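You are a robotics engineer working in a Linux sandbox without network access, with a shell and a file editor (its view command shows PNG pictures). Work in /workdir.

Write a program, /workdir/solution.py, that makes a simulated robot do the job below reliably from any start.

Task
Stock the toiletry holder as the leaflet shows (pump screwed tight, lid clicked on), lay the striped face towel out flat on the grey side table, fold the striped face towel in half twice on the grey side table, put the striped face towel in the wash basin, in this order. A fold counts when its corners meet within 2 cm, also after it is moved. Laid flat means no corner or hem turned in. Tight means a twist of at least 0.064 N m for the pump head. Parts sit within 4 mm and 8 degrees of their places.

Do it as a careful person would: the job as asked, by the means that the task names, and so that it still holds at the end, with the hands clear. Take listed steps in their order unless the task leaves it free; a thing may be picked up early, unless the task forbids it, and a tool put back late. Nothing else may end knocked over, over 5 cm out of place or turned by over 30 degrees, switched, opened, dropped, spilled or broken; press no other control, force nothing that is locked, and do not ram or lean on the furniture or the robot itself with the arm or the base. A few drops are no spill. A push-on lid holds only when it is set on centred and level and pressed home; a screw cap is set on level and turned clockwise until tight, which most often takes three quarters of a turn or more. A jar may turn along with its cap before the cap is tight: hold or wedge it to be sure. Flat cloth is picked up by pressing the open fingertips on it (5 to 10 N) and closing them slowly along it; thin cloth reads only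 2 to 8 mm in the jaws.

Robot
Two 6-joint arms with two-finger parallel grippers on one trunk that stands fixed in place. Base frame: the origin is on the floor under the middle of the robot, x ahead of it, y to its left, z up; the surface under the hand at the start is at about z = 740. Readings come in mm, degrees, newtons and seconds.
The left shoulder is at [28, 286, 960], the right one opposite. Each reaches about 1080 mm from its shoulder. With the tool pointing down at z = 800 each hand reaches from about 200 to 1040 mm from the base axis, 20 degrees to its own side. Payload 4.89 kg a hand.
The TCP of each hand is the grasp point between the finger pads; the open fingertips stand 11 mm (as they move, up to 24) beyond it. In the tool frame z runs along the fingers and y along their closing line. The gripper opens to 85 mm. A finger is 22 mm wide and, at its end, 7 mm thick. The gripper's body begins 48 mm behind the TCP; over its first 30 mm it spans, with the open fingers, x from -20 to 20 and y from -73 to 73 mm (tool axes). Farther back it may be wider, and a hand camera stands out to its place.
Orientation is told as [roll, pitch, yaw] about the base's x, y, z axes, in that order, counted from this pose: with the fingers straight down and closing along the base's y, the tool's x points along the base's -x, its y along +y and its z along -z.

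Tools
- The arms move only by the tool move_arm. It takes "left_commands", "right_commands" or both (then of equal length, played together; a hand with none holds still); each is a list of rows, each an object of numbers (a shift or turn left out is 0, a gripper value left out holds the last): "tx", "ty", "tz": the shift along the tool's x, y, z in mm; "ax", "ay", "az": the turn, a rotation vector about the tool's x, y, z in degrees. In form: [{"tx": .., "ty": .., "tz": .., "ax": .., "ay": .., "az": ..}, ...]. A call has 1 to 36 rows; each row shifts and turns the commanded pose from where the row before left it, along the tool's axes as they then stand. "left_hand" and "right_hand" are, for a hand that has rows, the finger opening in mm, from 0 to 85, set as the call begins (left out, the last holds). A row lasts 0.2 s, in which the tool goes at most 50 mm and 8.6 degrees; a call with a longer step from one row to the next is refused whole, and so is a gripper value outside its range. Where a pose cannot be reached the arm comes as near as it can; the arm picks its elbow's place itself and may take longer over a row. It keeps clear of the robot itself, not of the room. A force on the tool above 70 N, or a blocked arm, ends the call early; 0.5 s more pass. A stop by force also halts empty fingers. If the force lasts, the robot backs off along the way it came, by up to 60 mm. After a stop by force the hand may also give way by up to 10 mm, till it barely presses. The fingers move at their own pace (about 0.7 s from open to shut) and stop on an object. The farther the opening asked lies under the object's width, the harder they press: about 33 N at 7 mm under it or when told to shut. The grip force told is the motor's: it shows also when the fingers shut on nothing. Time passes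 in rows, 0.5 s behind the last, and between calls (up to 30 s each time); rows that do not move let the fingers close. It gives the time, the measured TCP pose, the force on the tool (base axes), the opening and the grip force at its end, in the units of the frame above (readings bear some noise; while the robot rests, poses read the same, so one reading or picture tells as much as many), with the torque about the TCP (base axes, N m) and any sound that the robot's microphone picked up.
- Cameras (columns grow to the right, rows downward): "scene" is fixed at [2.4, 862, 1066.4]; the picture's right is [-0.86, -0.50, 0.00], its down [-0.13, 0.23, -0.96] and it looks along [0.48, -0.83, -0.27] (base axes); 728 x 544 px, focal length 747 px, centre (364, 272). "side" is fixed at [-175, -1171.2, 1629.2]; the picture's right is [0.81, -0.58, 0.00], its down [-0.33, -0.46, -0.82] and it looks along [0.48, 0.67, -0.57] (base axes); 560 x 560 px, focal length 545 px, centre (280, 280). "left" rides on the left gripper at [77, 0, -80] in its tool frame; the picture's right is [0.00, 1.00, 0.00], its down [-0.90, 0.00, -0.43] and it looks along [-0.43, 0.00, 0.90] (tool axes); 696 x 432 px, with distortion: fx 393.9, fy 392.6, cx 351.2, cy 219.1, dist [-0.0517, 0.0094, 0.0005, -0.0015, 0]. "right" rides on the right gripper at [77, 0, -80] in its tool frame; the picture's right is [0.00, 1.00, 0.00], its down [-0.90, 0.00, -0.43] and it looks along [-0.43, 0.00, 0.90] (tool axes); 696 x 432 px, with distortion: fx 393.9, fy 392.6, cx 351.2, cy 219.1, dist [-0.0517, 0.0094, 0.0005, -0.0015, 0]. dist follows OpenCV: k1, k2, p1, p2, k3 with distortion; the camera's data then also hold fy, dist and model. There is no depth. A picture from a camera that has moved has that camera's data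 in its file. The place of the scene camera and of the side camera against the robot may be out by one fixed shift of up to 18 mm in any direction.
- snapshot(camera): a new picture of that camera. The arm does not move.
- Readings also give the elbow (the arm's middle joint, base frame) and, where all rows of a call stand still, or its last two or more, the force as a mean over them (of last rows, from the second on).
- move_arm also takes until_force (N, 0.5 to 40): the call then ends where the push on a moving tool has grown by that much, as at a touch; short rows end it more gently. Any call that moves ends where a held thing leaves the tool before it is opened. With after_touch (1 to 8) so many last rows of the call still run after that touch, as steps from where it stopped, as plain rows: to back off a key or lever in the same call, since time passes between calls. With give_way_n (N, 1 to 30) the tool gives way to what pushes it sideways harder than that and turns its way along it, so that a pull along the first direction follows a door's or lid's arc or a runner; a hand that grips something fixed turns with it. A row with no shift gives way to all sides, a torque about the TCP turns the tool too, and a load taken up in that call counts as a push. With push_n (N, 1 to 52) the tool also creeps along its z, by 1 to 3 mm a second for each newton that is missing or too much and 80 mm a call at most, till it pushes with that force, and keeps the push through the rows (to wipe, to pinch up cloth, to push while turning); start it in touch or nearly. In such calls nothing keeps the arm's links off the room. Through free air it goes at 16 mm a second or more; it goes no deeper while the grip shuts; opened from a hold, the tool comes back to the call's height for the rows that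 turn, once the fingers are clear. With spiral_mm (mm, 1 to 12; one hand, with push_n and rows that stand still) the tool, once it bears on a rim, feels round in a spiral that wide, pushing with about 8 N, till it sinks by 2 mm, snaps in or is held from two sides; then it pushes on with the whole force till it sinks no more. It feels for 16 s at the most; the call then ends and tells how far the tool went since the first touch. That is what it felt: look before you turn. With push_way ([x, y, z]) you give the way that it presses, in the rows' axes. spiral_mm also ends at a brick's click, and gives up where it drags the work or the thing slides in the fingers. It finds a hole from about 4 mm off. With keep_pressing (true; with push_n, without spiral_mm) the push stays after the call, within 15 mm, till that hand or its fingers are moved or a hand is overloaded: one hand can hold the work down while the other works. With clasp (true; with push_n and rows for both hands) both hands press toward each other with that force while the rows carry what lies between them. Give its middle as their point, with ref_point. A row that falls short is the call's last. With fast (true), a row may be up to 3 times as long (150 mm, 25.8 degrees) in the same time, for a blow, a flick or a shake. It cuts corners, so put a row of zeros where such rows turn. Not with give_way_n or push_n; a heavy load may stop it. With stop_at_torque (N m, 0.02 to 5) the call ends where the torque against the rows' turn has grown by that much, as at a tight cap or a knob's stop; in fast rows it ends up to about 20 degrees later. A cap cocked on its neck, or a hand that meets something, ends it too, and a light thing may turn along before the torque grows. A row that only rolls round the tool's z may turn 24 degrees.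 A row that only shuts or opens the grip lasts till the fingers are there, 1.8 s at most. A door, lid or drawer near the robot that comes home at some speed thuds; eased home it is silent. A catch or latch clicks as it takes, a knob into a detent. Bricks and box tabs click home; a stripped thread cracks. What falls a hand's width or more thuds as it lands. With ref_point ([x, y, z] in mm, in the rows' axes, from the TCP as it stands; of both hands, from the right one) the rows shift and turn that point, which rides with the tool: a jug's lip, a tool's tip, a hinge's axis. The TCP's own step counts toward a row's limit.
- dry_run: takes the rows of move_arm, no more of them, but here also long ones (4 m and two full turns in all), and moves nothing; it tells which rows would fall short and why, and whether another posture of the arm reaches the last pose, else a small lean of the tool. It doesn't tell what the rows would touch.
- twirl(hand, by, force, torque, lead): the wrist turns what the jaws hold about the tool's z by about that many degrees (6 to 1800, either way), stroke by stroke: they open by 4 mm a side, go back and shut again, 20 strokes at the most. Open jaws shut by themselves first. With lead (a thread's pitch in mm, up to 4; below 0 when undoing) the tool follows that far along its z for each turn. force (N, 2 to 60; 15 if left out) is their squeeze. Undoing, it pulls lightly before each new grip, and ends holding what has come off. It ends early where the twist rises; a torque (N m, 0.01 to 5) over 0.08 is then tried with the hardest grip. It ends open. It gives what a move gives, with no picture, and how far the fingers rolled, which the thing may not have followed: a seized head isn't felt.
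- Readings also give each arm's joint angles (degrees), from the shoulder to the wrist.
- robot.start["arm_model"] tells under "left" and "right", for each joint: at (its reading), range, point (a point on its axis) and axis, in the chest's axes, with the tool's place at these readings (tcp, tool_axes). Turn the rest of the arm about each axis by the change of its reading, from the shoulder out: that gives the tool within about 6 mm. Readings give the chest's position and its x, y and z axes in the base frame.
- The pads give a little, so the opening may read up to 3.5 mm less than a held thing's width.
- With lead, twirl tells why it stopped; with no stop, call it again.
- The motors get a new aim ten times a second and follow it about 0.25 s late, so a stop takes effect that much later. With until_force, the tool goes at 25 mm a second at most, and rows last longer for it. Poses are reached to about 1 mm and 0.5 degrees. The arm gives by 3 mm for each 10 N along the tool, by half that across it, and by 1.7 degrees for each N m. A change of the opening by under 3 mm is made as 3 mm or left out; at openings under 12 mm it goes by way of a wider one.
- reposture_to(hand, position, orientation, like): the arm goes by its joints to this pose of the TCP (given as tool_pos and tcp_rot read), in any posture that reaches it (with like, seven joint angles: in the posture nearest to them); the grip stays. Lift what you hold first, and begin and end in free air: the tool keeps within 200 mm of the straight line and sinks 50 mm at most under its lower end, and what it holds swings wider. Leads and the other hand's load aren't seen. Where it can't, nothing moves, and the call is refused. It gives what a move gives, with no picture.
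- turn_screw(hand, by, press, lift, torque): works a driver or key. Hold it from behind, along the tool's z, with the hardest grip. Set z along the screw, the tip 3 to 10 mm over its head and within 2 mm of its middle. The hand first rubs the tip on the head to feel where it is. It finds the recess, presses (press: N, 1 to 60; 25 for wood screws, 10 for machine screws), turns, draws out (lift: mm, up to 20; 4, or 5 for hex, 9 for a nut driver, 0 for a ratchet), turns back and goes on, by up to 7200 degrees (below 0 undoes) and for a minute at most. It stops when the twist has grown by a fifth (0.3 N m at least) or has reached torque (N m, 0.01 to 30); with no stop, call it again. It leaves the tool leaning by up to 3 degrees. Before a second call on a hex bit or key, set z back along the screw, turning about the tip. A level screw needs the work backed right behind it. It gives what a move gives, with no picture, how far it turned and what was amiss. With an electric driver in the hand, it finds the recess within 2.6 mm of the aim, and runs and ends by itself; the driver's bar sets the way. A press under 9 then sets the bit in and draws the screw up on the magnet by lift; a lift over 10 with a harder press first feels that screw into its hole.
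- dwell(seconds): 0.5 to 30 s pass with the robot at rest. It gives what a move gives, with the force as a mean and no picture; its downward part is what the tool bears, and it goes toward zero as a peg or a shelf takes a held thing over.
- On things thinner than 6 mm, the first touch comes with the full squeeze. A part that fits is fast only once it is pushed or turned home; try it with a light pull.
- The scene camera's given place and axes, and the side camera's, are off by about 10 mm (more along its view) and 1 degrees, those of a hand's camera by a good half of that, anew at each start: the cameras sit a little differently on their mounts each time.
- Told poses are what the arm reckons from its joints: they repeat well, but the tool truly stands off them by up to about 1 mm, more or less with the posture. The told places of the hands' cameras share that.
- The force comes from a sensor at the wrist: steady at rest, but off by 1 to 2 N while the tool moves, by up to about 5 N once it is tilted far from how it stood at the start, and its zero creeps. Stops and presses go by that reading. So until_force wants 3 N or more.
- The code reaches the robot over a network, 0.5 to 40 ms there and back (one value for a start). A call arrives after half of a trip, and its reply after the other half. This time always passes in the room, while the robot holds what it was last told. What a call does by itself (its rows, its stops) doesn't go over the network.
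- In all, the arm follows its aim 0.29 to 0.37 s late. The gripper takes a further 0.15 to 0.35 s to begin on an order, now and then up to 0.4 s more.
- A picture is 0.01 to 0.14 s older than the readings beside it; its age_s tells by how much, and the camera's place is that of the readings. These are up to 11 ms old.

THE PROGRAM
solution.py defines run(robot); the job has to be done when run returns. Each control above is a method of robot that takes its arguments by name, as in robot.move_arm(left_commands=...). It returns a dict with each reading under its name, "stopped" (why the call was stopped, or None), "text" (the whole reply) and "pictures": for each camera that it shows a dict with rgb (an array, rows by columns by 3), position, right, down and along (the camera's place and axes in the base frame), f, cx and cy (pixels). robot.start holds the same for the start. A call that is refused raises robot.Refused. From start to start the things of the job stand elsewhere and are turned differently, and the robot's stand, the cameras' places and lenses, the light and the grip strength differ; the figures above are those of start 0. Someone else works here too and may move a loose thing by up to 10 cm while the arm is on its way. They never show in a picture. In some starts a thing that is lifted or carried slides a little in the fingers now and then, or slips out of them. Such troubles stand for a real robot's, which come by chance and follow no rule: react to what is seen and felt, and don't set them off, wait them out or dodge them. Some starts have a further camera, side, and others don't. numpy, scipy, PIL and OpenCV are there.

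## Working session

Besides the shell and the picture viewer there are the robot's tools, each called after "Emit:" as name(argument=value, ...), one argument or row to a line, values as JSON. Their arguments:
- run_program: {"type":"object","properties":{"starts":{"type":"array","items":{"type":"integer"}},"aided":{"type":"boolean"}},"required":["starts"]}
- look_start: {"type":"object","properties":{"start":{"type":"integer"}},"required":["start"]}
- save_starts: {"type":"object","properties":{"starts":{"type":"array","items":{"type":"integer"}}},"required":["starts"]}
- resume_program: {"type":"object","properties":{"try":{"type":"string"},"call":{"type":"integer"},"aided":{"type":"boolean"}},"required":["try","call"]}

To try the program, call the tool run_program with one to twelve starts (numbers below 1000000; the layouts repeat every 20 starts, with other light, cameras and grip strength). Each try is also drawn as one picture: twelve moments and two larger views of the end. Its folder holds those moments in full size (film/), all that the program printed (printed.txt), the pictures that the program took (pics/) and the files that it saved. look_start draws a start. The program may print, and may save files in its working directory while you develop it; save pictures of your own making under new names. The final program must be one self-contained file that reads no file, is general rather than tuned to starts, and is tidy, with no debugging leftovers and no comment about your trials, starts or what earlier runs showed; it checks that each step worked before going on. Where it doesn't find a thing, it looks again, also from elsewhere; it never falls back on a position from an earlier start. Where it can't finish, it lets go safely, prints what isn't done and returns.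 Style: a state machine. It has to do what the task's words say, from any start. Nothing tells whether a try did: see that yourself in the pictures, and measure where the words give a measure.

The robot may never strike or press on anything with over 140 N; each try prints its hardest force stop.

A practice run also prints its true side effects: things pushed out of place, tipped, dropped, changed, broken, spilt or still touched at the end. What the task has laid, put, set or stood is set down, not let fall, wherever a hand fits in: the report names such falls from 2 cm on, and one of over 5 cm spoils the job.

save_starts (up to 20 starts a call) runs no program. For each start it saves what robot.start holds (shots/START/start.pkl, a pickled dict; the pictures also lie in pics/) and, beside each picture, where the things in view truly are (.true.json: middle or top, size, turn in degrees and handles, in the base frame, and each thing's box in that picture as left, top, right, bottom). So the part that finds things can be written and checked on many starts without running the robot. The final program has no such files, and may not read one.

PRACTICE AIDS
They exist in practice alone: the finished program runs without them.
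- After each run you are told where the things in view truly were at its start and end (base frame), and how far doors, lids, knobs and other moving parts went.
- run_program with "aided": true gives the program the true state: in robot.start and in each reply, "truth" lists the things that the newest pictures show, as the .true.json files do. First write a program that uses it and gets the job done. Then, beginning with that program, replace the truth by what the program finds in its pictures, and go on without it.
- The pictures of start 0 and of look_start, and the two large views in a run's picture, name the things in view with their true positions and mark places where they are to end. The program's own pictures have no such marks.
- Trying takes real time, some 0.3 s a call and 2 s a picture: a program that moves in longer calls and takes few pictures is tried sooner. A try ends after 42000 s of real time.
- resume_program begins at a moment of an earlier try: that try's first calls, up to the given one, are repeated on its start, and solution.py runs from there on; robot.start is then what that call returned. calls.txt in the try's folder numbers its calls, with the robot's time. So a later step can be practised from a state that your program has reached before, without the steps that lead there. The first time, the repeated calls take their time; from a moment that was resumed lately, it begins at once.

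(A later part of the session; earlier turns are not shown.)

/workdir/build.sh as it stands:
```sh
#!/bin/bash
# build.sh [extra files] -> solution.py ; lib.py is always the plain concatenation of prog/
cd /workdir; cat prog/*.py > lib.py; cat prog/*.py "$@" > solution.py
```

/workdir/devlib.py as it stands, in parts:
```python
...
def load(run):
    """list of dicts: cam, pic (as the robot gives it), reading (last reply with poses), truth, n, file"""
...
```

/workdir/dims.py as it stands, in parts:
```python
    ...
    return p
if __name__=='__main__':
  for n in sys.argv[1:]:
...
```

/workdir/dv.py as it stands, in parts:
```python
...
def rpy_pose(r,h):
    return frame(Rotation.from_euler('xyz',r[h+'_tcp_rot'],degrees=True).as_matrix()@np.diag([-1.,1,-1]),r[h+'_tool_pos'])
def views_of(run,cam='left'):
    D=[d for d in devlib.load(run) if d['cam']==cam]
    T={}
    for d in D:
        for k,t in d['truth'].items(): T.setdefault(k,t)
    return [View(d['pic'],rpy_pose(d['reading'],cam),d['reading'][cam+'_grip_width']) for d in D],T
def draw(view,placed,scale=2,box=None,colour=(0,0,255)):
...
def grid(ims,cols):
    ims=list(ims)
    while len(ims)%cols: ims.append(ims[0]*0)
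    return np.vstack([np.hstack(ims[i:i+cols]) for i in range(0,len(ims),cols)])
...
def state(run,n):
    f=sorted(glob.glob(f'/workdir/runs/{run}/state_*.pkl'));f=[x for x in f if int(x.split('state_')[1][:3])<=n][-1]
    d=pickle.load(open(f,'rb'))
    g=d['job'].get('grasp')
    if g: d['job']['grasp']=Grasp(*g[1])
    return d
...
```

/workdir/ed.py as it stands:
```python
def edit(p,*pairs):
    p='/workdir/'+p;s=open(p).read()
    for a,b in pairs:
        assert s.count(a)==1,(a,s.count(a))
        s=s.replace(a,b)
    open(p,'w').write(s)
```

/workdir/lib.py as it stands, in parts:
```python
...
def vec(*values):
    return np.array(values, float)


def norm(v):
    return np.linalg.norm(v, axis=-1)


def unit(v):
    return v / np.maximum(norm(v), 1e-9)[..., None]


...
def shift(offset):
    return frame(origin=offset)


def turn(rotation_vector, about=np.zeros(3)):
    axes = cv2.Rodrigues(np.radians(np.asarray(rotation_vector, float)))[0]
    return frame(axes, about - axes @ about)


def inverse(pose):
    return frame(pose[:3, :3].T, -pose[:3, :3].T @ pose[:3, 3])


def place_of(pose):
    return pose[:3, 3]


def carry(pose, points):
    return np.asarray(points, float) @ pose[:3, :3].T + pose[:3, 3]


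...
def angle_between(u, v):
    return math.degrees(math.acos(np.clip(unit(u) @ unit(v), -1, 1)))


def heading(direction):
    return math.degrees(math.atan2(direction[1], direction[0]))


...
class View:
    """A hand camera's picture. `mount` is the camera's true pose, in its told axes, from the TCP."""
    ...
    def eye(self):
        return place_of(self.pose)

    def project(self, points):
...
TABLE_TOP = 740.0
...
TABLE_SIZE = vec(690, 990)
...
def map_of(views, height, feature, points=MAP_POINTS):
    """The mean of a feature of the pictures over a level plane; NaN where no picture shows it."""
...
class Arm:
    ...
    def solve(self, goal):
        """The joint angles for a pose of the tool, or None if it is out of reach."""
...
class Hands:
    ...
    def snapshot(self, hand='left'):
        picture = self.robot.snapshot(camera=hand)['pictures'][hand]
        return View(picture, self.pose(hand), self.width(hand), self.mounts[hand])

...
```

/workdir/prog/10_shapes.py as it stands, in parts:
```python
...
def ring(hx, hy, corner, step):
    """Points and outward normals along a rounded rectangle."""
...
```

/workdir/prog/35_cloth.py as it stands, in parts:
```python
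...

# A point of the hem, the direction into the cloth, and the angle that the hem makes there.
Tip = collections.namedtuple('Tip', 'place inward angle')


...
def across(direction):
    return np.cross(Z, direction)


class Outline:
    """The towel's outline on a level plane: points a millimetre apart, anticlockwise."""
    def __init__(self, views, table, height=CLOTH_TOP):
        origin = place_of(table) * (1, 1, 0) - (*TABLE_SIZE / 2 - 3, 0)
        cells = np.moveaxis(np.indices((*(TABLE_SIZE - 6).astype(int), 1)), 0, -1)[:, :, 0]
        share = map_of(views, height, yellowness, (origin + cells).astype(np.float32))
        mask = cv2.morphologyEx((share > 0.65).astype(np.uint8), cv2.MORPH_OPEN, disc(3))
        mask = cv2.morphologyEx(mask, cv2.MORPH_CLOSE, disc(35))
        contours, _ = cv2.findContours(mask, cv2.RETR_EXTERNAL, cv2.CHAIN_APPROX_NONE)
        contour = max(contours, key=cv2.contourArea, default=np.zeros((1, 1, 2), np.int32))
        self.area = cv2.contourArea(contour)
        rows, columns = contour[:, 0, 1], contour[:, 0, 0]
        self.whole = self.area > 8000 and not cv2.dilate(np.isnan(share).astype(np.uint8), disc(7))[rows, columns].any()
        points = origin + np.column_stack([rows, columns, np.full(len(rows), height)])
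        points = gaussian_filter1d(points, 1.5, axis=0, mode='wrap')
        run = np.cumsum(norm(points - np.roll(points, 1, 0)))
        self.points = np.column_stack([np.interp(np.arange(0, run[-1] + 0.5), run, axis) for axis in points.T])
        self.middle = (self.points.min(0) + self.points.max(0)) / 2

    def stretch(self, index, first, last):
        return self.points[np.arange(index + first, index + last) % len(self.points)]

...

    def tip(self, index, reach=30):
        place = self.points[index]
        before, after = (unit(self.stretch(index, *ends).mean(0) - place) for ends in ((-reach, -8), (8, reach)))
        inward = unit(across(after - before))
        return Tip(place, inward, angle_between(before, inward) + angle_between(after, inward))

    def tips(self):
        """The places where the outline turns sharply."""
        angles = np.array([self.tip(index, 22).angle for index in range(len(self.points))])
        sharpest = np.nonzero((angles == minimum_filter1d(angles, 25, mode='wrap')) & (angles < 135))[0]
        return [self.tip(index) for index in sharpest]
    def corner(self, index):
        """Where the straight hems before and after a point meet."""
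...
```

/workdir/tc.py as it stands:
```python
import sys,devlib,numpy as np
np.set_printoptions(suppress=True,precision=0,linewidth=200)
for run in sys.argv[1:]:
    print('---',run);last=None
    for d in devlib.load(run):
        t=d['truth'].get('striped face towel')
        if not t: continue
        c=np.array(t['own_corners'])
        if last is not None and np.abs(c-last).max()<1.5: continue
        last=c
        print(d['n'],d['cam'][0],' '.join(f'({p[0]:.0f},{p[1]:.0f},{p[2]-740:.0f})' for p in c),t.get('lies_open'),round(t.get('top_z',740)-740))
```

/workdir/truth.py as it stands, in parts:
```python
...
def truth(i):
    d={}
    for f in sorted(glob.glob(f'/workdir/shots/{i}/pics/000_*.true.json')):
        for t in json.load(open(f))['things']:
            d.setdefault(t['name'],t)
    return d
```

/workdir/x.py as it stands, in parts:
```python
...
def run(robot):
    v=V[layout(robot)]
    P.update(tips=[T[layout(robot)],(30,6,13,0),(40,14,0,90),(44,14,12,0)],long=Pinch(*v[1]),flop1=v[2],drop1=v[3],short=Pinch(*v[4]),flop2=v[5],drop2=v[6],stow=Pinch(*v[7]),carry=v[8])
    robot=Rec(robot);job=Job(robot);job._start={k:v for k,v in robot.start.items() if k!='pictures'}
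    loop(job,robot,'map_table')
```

View /workdir/v/a.png

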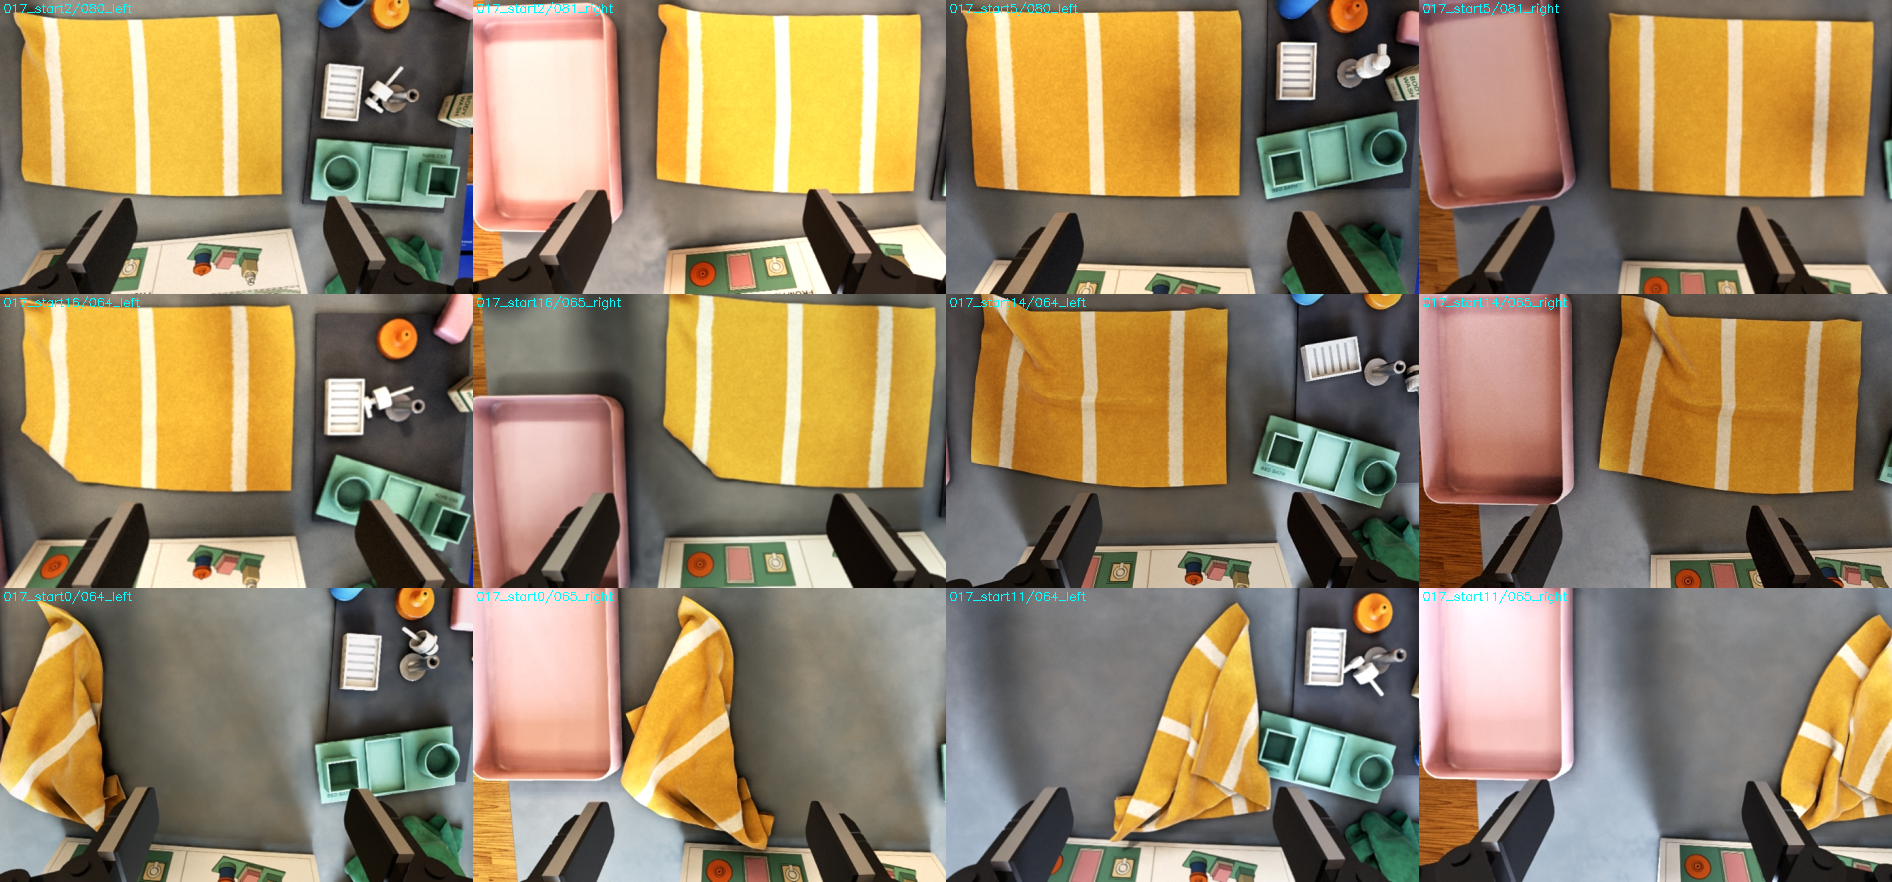

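```bash
cd /workdir
python - <<'E'
from ed import edit
edit('prog/35_cloth.py',
("""# A point of the hem, the direction into the cloth, and the angle that the hem makes there.
Tip = collections.namedtuple('Tip', 'place inward angle')
""","""# A point of the outline, the direction into the cloth, and whether it is a corner that lies flat and free.
Tip = collections.namedtuple('Tip', 'place inward plain')
"""),
("""        self.middle = (self.points.min(0) + self.points.max(0)) / 2
""","""        self.middle, self.views = (self.points.min(0) + self.points.max(0)) / 2, views
"""),
("""    def tip(self, index, reach=30):
        place = self.points[index]
        before, after = (unit(self.stretch(index, *ends).mean(0) - place) for ends in ((-reach, -8), (8, reach)))
        inward = unit(across(after - before))
        return Tip(place, inward, angle_between(before, inward) + angle_between(after, inward))

    def tips(self):
        \"\"\"The places where the outline turns sharply.\"\"\"
        angles = np.array([self.tip(index, 22).angle for index in range(len(self.points))])
""","""    def wedge(self, index, reach):
        \"\"\"The direction into the cloth at a point, and the angle that the outline makes there.\"\"\"
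        before, after = (unit(self.stretch(index, *ends).mean(0) - self.points[index]) for ends in ((-reach, -8), (8, reach)))
        inward = unit(across(after - before))
        return inward, angle_between(before, inward) + angle_between(after, inward)

    def tip(self, index):
        (inward, angle), corner = self.wedge(index, 30), self.corner(index)
        fan = np.array([[corner + radius * turn(way * Z)[:3, :3] @ inward for way in range(-27, 28, 3)] for radius in range(12, 38)])
        shades = map_of(self.views, 0, brightness, fan)
        spread = np.ptp(shades)
        plain = abs(angle - 92) < 16 and norm(corner - self.points[index]) < 5 and spread < 0.6
        return Tip(corner if plain else self.points[index], inward, (plain, round(angle), round(norm(corner - self.points[index]), 1), round(float(spread), 2)))

    def tips(self):
        \"\"\"The places where the outline turns sharply.\"\"\"
        angles = np.array([self.wedge(index, 22)[1] for index in range(len(self.points))])
"""))
E
./build.sh dev_tail.py x.py
cat > t8.py <<'E'
from dv import *
import sys
def outline_at(run,n,k=2):
    D=[d for d in devlib.load(run) if d['n']>=n][:k];s=state(run,D[0]['n']+1)
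    V=[View(d['pic'],rpy_pose(d['reading'],d['cam']),d['reading'][d['cam']+'_grip_width'],s['mounts'][d['cam']]) for d in D]
    t=next((d['truth']['striped face towel'] for d in D if 'striped face towel' in d['truth']),None)
    return Outline(V,s['scene']['table']),t
def picture(o,t,H=170,W=250,sc=1,k=0,mid=None):
    mid=o.middle if mid is None else mid
    g=np.stack(np.meshgrid(-np.arange(-H,H,1./sc),-np.arange(-W,W,1./sc),[0.],indexing='ij'),-1)[:,:,0]+[mid[0],mid[1],743]
    v=o.views[k];im=cv2.remap(v.rgb[:,:,::-1],v.project(g).astype(np.float32),None,cv2.INTER_CUBIC)
    U=lambda q:(int(round(sc*(W-(q[1]-mid[1])))),int(round(sc*(H-(q[0]-mid[0])))))
    for p in o.points[::3]: cv2.circle(im,U(p),0,(255,0,0),-1)
    if t:
        for i,c in enumerate(t['own_corners']): cv2.circle(im,U(c),3,(0,255,0),1)
    return im,U
if __name__=='__main__':
    ims=[]
    for st,n in ((0,36),(3,36),(11,36),(2,49),(2,65),(5,65),(16,52),(14,52),(3,52),(0,52),(11,52),(3,66)):
        o,t=outline_at(f'017_start{st}',n);im,U=picture(o,t)
        for tp in o.tips():
            cv2.line(im,U(tp.place),U(tp.place+20*tp.inward),(0,0,255),1);cv2.putText(im,' '.join(map(str,tp.plain[1:])),tuple(np.clip(np.array(U(tp.place))-(45,4),0,None).tolist()),0,.42,(0,255,0) if tp.plain[0] else (255,255,0))
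        ims.append(im)
    cv2.imwrite('v/a.png',grid(ims,4))
E
export OMP_NUM_THREADS=1 OPENBLAS_NUM_THREADS=1; python t8.py
```

```text
(no output)
```

View /workdir/v/a.png

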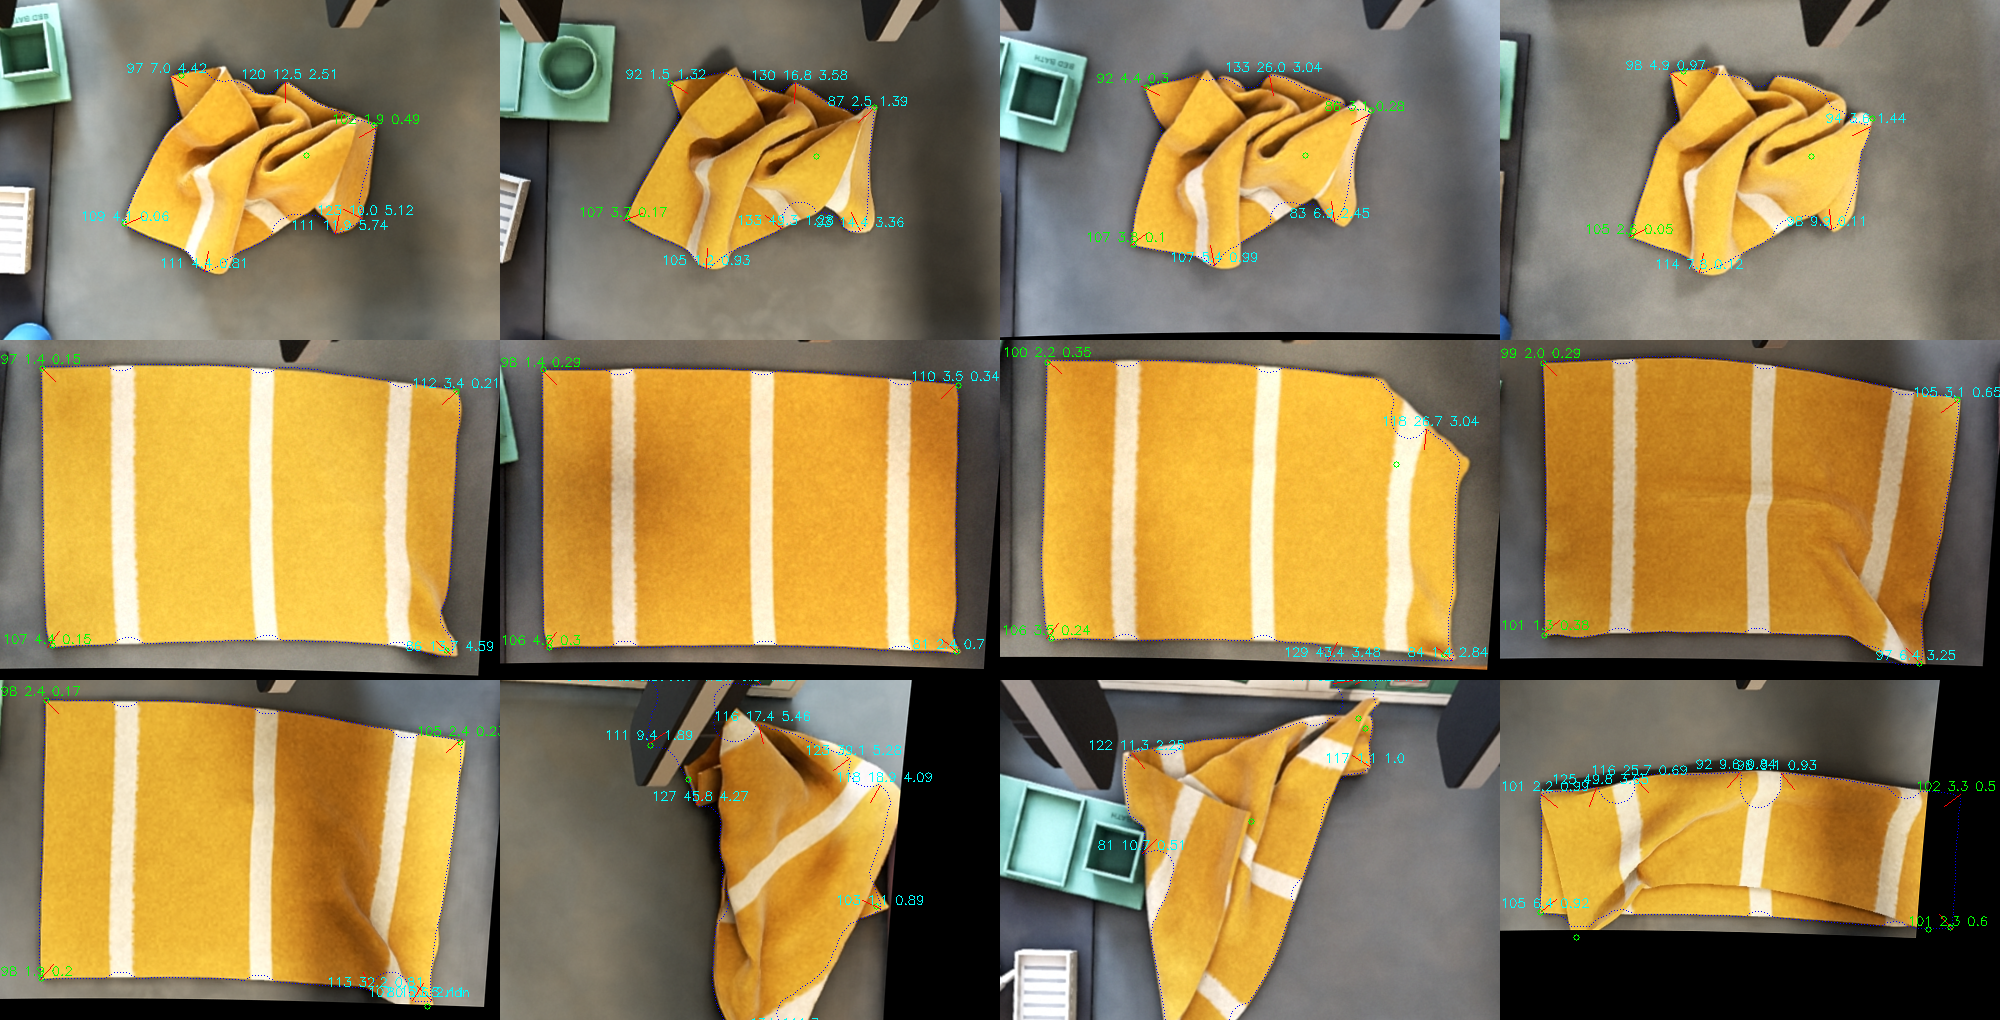

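```bash
cd /workdir; cat > prog/35_cloth.py <<'E'


# ---------------------------------------------------------------------------------------------
# The towel's outline
# ---------------------------------------------------------------------------------------------

TOWEL_LENGTH, TOWEL_WIDTH = 416.0, 272.0
CLOTH_TOP = TABLE_TOP + 3

# A point of the outline, the direction into the cloth, and whether it is a corner that lies flat and free.
Tip = collections.namedtuple('Tip', 'place inward plain')


def yellowness(view):
    red, green, blue = np.moveaxis(cv2.GaussianBlur(view.rgb.astype(np.float32), (0, 0), 0.7), 2, 0)
    return np.clip(((green - blue) / (red + 20) - 0.24) * 8 + 0.5, 0, 1)


def disc(diameter):
    return cv2.getStructuringElement(cv2.MORPH_ELLIPSE, (diameter, diameter))


def across(direction):
    return np.cross(Z, direction)


class Loop:
    """A closed line: points a millimetre apart, anticlockwise."""

    def __init__(self, points):
        closed = np.vstack([points, points[:1]])
        run = np.cumsum(norm(closed - np.vstack([points[:1], points])))
        even = np.column_stack([np.interp(np.arange(0, run[-1] + 0.5), run, axis) for axis in closed.T])
        self.points = gaussian_filter1d(even, 1.5, axis=0, mode='wrap')

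    def stretch(self, index, first, last):
        return self.points[np.arange(index + first, index + last) % len(self.points)]

    def nearest(self, point):
        return int(norm((self.points - point)[:, :2]).argmin())

    def wedge(self, index, reach):
        """The direction inward at a point, and the angle that the line makes there."""
        before, after = (unit(self.stretch(index, *ends).mean(0) - self.points[index])
                         for ends in ((-reach, -8), (8, reach)))
        inward = unit(across(after - before))
        return inward, angle_between(before, inward) + angle_between(after, inward)

    def corner(self, index):
        """Where the straight stretches before and after a point meet."""
        sides = [self.stretch(index, *ends)[:, :2] for ends in ((-40, -7), (7, 40))]
        normals = np.array([np.linalg.svd(side - side.mean(0))[2][1] for side in sides])
        levels = [normal @ side.mean(0) for normal, side in zip(normals, sides)]
        pull = 1e-3 * np.eye(2)
        place = np.linalg.solve(normals.T @ normals + pull, normals.T @ levels + pull @ self.points[index, :2])
        return vec(*place, self.points[index, 2])


class Outline(Loop):
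    """The towel's outline on a level plane. It is `whole` if the pictures show all of it."""

    def __init__(self, views, table, height=CLOTH_TOP):
        origin = place_of(table) * (1, 1, 0) - (*TABLE_SIZE / 2 - 3, 0)
        cells = np.moveaxis(np.indices((*(TABLE_SIZE - 6).astype(int), 1)), 0, -1)[:, :, 0]
        share = map_of(views, height, yellowness, (origin + cells).astype(np.float32))
        mask = cv2.morphologyEx((share > 0.65).astype(np.uint8), cv2.MORPH_OPEN, disc(3))
        mask = cv2.morphologyEx(mask, cv2.MORPH_CLOSE, disc(35))
        contours, _ = cv2.findContours(mask, cv2.RETR_EXTERNAL, cv2.CHAIN_APPROX_NONE)
        contour = max(contours, key=cv2.contourArea, default=np.zeros((1, 1, 2), np.int32))

        def placed(line):
            return origin + np.column_stack([line[:, 0, 1], line[:, 0, 0], np.full(len(line), height)])

        super().__init__(placed(contour))
        self.hull = Loop(placed(contour[np.sort(cv2.convexHull(contour, returnPoints=False)[:, 0])]))
        unseen = cv2.dilate(np.isnan(share).astype(np.uint8), disc(7))
        self.area = cv2.contourArea(contour)
        self.whole = self.area > 8000 and not unseen[contour[:, 0, 1], contour[:, 0, 0]].any()
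        self.middle, self.views = (self.points.min(0) + self.points.max(0)) / 2, views

    def tip(self, point):
        index = self.nearest(point)
        (inward, angle), corner = self.wedge(index, 30), self.corner(index)
        rays = np.array([turn(way * Z)[:3, :3] @ inward for way in range(-39, 40, 3)])
        fan = corner + 7 * inward + np.arange(32)[:, None, None] * rays
        yellow, shades = (map_of(self.views, 0, feature, fan) for feature in (yellowness, brightness))
        plain = abs(angle - 98) < 18 and norm(corner - self.points[index]) < 6 and yellow.min() > 0.8 and np.ptp(shades) < 0.9
        self.why = round(angle), round(norm(corner - self.points[index]), 1), round(float(yellow.min()), 2), round(float(np.ptp(shades)), 2)
        return Tip(corner if plain else self.points[index], inward, bool(plain))

    def tips(self):
        """The places where the outline stands out sharply."""
        angles = np.array([self.hull.wedge(index, 22)[1] for index in range(len(self.hull.points))])
        sharpest = (angles == minimum_filter1d(angles, 41, mode='wrap')) & (angles < 145)
        return [self.tip(point) for point in self.hull.points[sharpest]]

    def corners(self):
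        """The corners of a four-sided outline: near left, near right, far right, far left."""
        slant = (cv2.minAreaRect(self.points[:, :2].astype(np.float32))[2] + 45) % 90 - 45
        return np.array([self.corner(int((self.points @ turn((slant + way) * Z)[:3, 0]).argmax()))
                         for way in (135, -135, -45, 45)])

    def unevenness(self):
        """How far the outline strays from that of the towel lying flat, at the most."""
        ideal = ring(TOWEL_WIDTH / 2, TOWEL_LENGTH / 2, 0, 1)[0]
        corners = self.corners()
        pose = shift(corners.mean(0)) @ turn(heading(corners[2:].sum(0) - corners[:2].sum(0)) * Z)
        local = np.abs(carry(inverse(pose), self.points)[:, :2]) - (TOWEL_WIDTH / 2, TOWEL_LENGTH / 2)
        missed = norm(carry(pose, ideal)[::4, None] - self.points[::2]).min(1)
        return max(np.abs(local.max(1)).max(), missed.max())
E
grep -n "def ring" -A14 prog/10_shapes.py; ./build.sh dev_tail.py x.py
python - <<'E'
from ed import edit
edit('t8.py',("cv2.line(im,U(tp.place)","o.tip(tp.place);cv2.line(im,U(tp.place)"),("tp.plain[1:]","o.why"),("tp.plain[0]","tp.plain"),("        ims.append(im)","        cv2.putText(im,f'{o.unevenness():.1f}',(5,170),0,.6,(255,255,255));ims.append(im)"),("(45,4),0,None","(65,4),0,360"))
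E
export OMP_NUM_THREADS=1 OPENBLAS_NUM_THREADS=1; python t8.py
```

```text
29:def ring(hx, hy, corner, step):
30-    """Points and outward normals along a rounded rectangle."""
31-    points, normals = [], []
32-    for quarter, (half, reach) in enumerate([(hy, hx), (hx, hy)] * 2):
33-        axes = turn(90 * quarter * Z)[:3, :3]
34-        straight, count = half - corner, round(2 * (half - corner) / step)
35-        for k in range(count):
36-            points.append(axes @ vec(reach, straight * ((2 * k + 1) / count - 1), 0))
37-            normals.append(axes @ X)
38-        count = round(math.pi / 2 * corner / step)
39-        for k in range(count):
40-            angle = math.pi / 2 * (k + 0.5) / count
41-            normal = vec(math.cos(angle), math.sin(angle), 0)
42-            points.append(axes @ (vec(reach - corner, straight, 0) + corner * normal))
43-            normals.append(axes @ normal)
```

View /workdir/v/a.png

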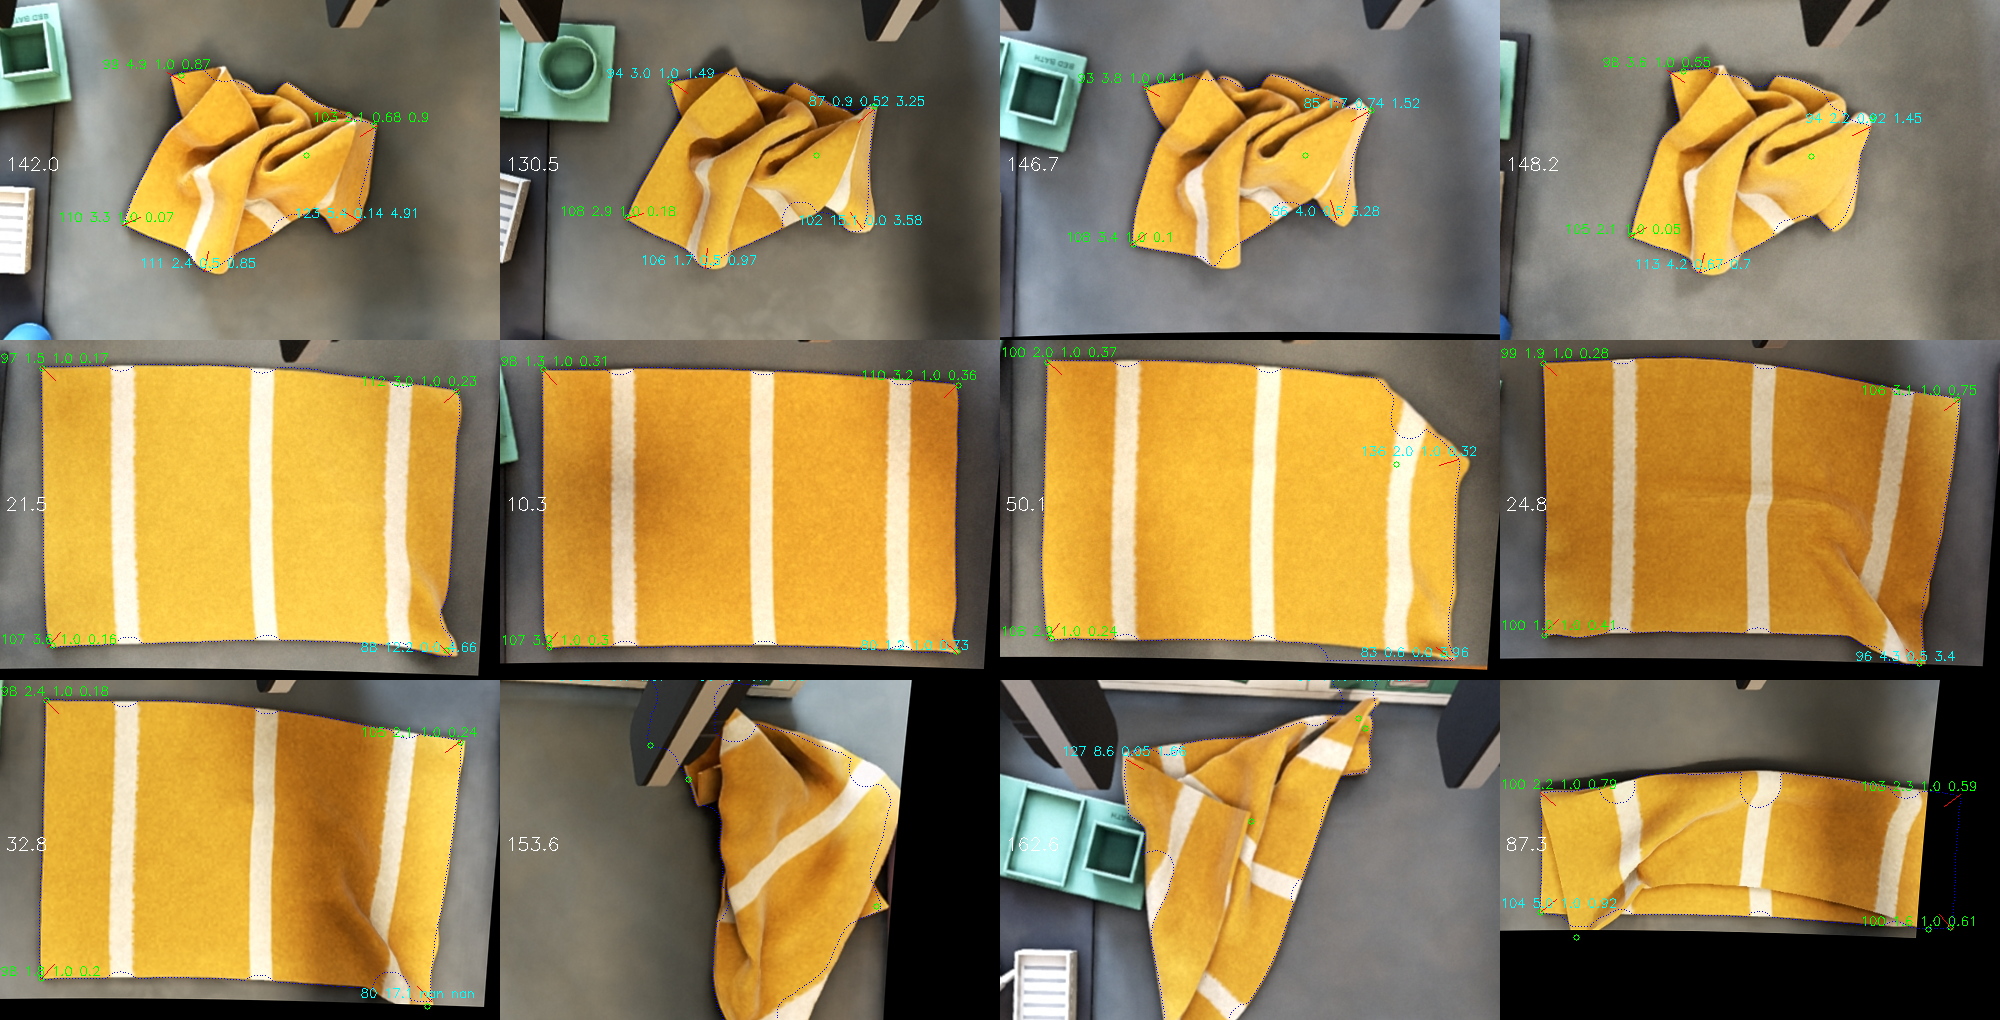

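```bash
cd /workdir; sed -n 1,28p prog/10_shapes.py; sed -n 44,142p prog/10_shapes.py; cat prog/55_scene.py | sed -n 1,70p; sed -n 1,50p prog/50_plan.py; grep -n "basin\|leaflet" prog/25_parts.py
```

```text
# ---------------------------------------------------------------------------------------------
# Shapes: every thing is a union of upright prisms with rounded corners
# ---------------------------------------------------------------------------------------------

def block(length, width, low, high, x=0.0, y=0.0, corner=0.0, wall=0.0, soft=0.0):
    """A prism: hollow if it has a wall, its upper and lower edges rounded by `soft`."""
    return [x, y, (low + high) / 2, length / 2, width / 2, (high - low) / 2, corner, wall, soft]


def drum(diameter, low, high, **more):
    return block(diameter, diameter, low, high, corner=diameter / 2, **more)


def prism_distance(prisms, points):
    """Signed distance of points, given from the prisms' middles."""
    corner, wall, soft = prisms[..., 6], prisms[..., 7], prisms[..., 8]
    over = np.abs(points) - prisms[..., 3:6]

    def outside(a, b, radius):
        a, b = a + radius, b + radius
        return np.hypot(np.maximum(a, 0), np.maximum(b, 0)) + np.minimum(np.maximum(a, b), 0) - radius

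    flat = outside(over[..., 0], over[..., 1], corner)
    flat = np.where(wall > 0, np.abs(flat + wall / 2) - wall / 2, flat)
    return outside(flat, over[..., 2], soft)


    return np.reshape(points, (-1, 3)), np.reshape(normals, (-1, 3))


class Shape:
    def __init__(self, *prisms, step=2.5):
        self.prisms = np.array(prisms, float)
        self.step = step
        self.low = (self.prisms[:, :3] - self.prisms[:, 3:6]).min(0)
        self.high = (self.prisms[:, :3] + self.prisms[:, 3:6]).max(0)
        self.middle = (self.low + self.high) / 2

    def distance(self, points):
        return prism_distance(self.prisms, points[..., None, :] - self.prisms[:, :3]).min(-1)

    def wires(self):
        """Points along all edges: place, direction and the radius of the edge's rounding."""
        rows = []
        for x, y, z, hx, hy, hz, corner, wall, soft in self.prisms:
            for inset in [soft] + [wall] * (1 if wall else 0):
                points, normals = ring(hx - inset, hy - inset, max(corner - inset, 0), self.step)
                for height in (z - hz + soft, z + hz - soft):
                    rows += [(*(p + (x, y, height)), *np.cross(Z, n), soft) for p, n in zip(points, normals)]
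            for cx, cy in {(sx * (hx - corner), sy * (hy - corner)) for sx in (-1, 1) for sy in (-1, 1)}:
                for height in np.arange(z - hz + soft + self.step / 2, z + hz - soft, self.step):
                    rows.append((x + cx, y + cy, height, *Z, corner))
        return np.array(rows)

    def outline(self, eye):
        """Points and directions of the edges and silhouettes that an eye may see."""
        points, along, radius = self.wires[:, :3], self.wires[:, 3:6], self.wires[:, 6:]
        sight = eye - points
        sight -= along * np.sum(sight * along, 1, keepdims=True)
        sine = np.minimum(radius / norm(sight)[:, None], 1)
        sight = unit(sight)
        points = points + radius * sine * sight
        aside = radius * np.sqrt(1 - sine ** 2) * np.cross(along, sight)
        rounded = radius[:, 0] > 0
        points, along = np.vstack([points + aside, (points - aside)[rounded]]), np.vstack([along, along[rounded]])
        outside = self.distance(points) > -0.02
        return points[outside], along[outside]

    def shell(self, gap, count):
        """Points spread at random, `gap` outside the surface."""
        points = np.random.default_rng(0).uniform(self.low - gap - 1, self.high + gap + 1, (60000, 3))
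        return points[np.abs(self.distance(points) - gap) < 0.5][:count]


class Bodies:
    """Shapes at their poses, for tests of sight and of clearance."""

    def __init__(self, placed):
        self.prisms = np.vstack([shape.prisms for shape, _ in placed])
        self.axes = np.array([pose[:3, :3] for shape, pose in placed for _ in shape.prisms])
        self.middles = np.vstack([carry(pose, shape.prisms[:, :3]) for shape, pose in placed])

    def local(self, points):
        return (points - self.middles[:, None]) @ self.axes

    def gaps(self, points):
        """How near the points come to each prism; 25 for all that are farther."""
        local = self.local(points)
        prism, point = np.nonzero(np.all(np.abs(local) < self.prisms[:, None, 3:6] + 25, -1))
        gaps = np.full(len(self.prisms), 25.0)
        np.minimum.at(gaps, prism, prism_distance(self.prisms[prism], local[prism, point]))
        return gaps

    def hide(self, points, eye):
        """Which of the points the bodies hide from the eye."""
        start = self.local(points)
        way = self.local(eye[None]) - start + 1e-9
        half = self.prisms[:, None, 3:6] - 0.3
        first, second = (-half - start) / way, (half - start) / way
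        enter = np.maximum(np.minimum(first, second).max(-1), 0)
        leave = np.minimum(np.maximum(first, second).min(-1), 1)
        prism, point = np.nonzero(enter < leave)
        steps = np.linspace(enter[prism, point], leave[prism, point], 20)[..., None]
        depth = prism_distance(self.prisms[prism], start[prism, point] + steps * way[prism, point])
        hidden = np.zeros(len(points), bool)
        hidden[point[depth.min(0) < -0.35]] = True
        return hidden


def finger_reach(opening):
    """How far the fingertips stand beyond the TCP: they swing forward as they close."""
    return math.sqrt(57.15 ** 2 - (opening / 2 - 5.3) ** 2) - 32.4


def hand_shape(opening, camera=True):
    tip, half = finger_reach(opening), opening / 2
    prisms = [block(40, 2 * min(half + 61, 73), -78, tip - 74), drum(80, -300, -78)]
    for side in (-1, 1):
        prisms += [block(22, 8, tip - 38, tip, y=side * (half + 4)),
                   block(27, 22, tip - 50, tip - 38, y=side * (half + 12)),
                   block(36, 44, tip - 74, tip - 50, y=side * (half + 14))]
    if camera:
        prisms += [block(50, 46, -112, -68, x=81), block(50, 24, -140, -100, x=55)]
    return Shape(*prisms)


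# ---------------------------------------------------------------------------------------------
# What is known about the table
# ---------------------------------------------------------------------------------------------

# How far a thing is expected to have turned about, and shifted along, three axes.
SLIDING = (0.03, 0.03, 5, 8, 8, 0.03)
ANYHOW = (10, 10, 10, 10, 10, 10)


def note(*words):
    print(*words)


class Scene:
    def __init__(self):
        self.table = self.board = None
        self.heaps = []
        self.poses = {}
        self.seated = {}  # each seated part's pose in its parent's frame
        self.fastened = set()

    def things(self, *without):
        return [(SHAPES[name], pose) for name, pose in self.poses.items() if name not in without]

    def bodies(self, *without):
        return Bodies(surroundings(self.table, self.board, self.heaps) + self.things(*without))

    def centre(self):
        """The place to look at: between the holder and the parts that are still to go into it."""
        if 'holder' not in self.poses:
            return carry(self.table, (-140, 345, 15))
        holder = place_of(self.poses['holder'])
        loose = [place_of(self.poses[name]) for name in SEATS if name in self.poses and name not in self.seated]
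        return (holder + np.mean(loose or [holder], 0)) / 2 + 20 * Z

    def riders(self, name):
        return [child for child in self.seated if SEATS[child].parent == name]

    def put(self, name, pose):
        """Notes a thing's pose; what is seated on it goes along."""
        self.poses[name] = pose
        if name in self.seated:
            self.seated[name] = inverse(self.poses[SEATS[name].parent]) @ pose
        for child in self.riders(name):
            self.put(child, pose @ self.seated[child])

    def seat(self, name, pose):
        """Notes that a part is in its seat, turned about the seat's axis as in the pose."""
        seat, parent = SEATS[name], self.poses[SEATS[name].parent]
        sunk = seat.travel * (name in self.fastened)
        self.seated[name] = shift(seat.offset - sunk * Z) @ turn(heading(parent[:3, :3].T @ pose[:3, 0]) * Z)
        self.put(name, parent @ self.seated[name])

    def agreement(self, name, pose, views, others):
        """The share of the thing's surface in sight that has its colour."""
        points = carry(pose, SHAPES[name].shell(-0.7, 200))
        seen, right = 0, 0
        for view in views:
            pixels = view.project(points)
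            free = View.read(view.clear, pixels) > 0
            if others:
                free &= ~Bodies(others).hide(points, view.eye)
            seen += free.sum()
            right += View.read(colour_mask(view, COLOURS[name]).astype(np.uint8), pixels)[free].sum()
        return (right + 5) / (seen + 10)

    def track(self, name, views):
        """Refines a thing's pose; says whether the pictures bear it out."""
        if name not in self.poses:

# ---------------------------------------------------------------------------------------------
# Planning how to take a part and where to bring it
# ---------------------------------------------------------------------------------------------

# In the leaflet's order: what a part sits on, where it is set on, how far it has gone in by then,
# the turns that look alike, and how much farther it goes when it is fastened.
Seat = collections.namedtuple('Seat', 'parent offset depth turns travel')
ANY_TURN = range(0, 360, 15)
SEATS = {
    'bottle': Seat('holder', vec(-80, 0, 8.5), 27, range(0, 360, 90), 0),
    'pump': Seat('bottle', vec(0, 0, 75.5), 7, ANY_TURN, 5.3),
    'dish': Seat('holder', vec(-5, 0, 8.5), 6, (0, 180), 0),
    'soap': Seat('dish', vec(0, 0, 12), 6, (0, 180), 0),
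    'beaker': Seat('holder', vec(74, 0, 8.5), 22, ANY_TURN, 0),
    'lid': Seat('beaker', vec(0, 0, 63), 7, ANY_TURN, 1),
}

# Where a part may be held: the height on its axis, its width there, the hand's yaws and pitches about
# that point, and how far the fingertips go past it.
Hold = collections.namedtuple('Hold', 'height width yaws pitches bites')
SLIGHT = (0, 10, -10, 20, -20, 30, -30)
STEEP = (0, 15, -15, 30, -30, 45, -45, 55, -55, 65, -65)
ACROSS = (90, -90, 75, -75, 105, -105)
HOLDS = {
    'bottle': [Hold(56, 40, range(0, 360, 90), STEEP, (12,))],
    'pump': [Hold(10, 29, ANY_TURN, STEEP, (7, 4))],
    'dish': [Hold(13, 80, (0, 180), SLIGHT, (5, 3)), Hold(13, 52, (90, 270), SLIGHT, (5, 3))],
    'soap': [Hold(13, 68, (0, 180), SLIGHT, (5, 3)), Hold(13, 42, (90, 270), SLIGHT, (5, 3))],
    'beaker': [Hold(56, 47, ANY_TURN, STEEP, (12,))],
    'lid': [Hold(6, 55, ANY_TURN, SLIGHT, (4, 2))],
}

# More holds, which will do for moving a part to a handier place.
SHIFTING_HOLDS = {
    'bottle': [Hold(38, 40, range(0, 360, 90), ACROSS, (8,))],
    'pump': [Hold(9, 29, ANY_TURN, ACROSS, (7, 4)), Hold(-18, 6, ANY_TURN, ACROSS, (7,))],
    'dish': [Hold(13, 52, (90, 270), (40, -40, 50, -50), (3,))],
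    'soap': [Hold(13, width, (yaw, yaw + 180), (40, -40, 50, -50), (3,)) for width, yaw in ((68, 0), (42, 90))],
    'beaker': [Hold(35, 47, ANY_TURN, ACROSS, (8,))],
    'lid': [Hold(8, 55, ANY_TURN, (30, -30, 40, -40), (-1,))],
}

# `tool` is the tool's pose in the part's frame.
Grasp = collections.namedtuple('Grasp', 'cost tool width opening')

BACK_OFF = 55.0
STARTING_TURN = 30.0  # the pump is turned so far on to its thread before it is let go


20:    'leaflet': Shape(block(80, 470, -20, 290, x=36)),
22:    'basin': Shape(block(320, 210, 0, 50, corner=30, wall=3), step=6),
```

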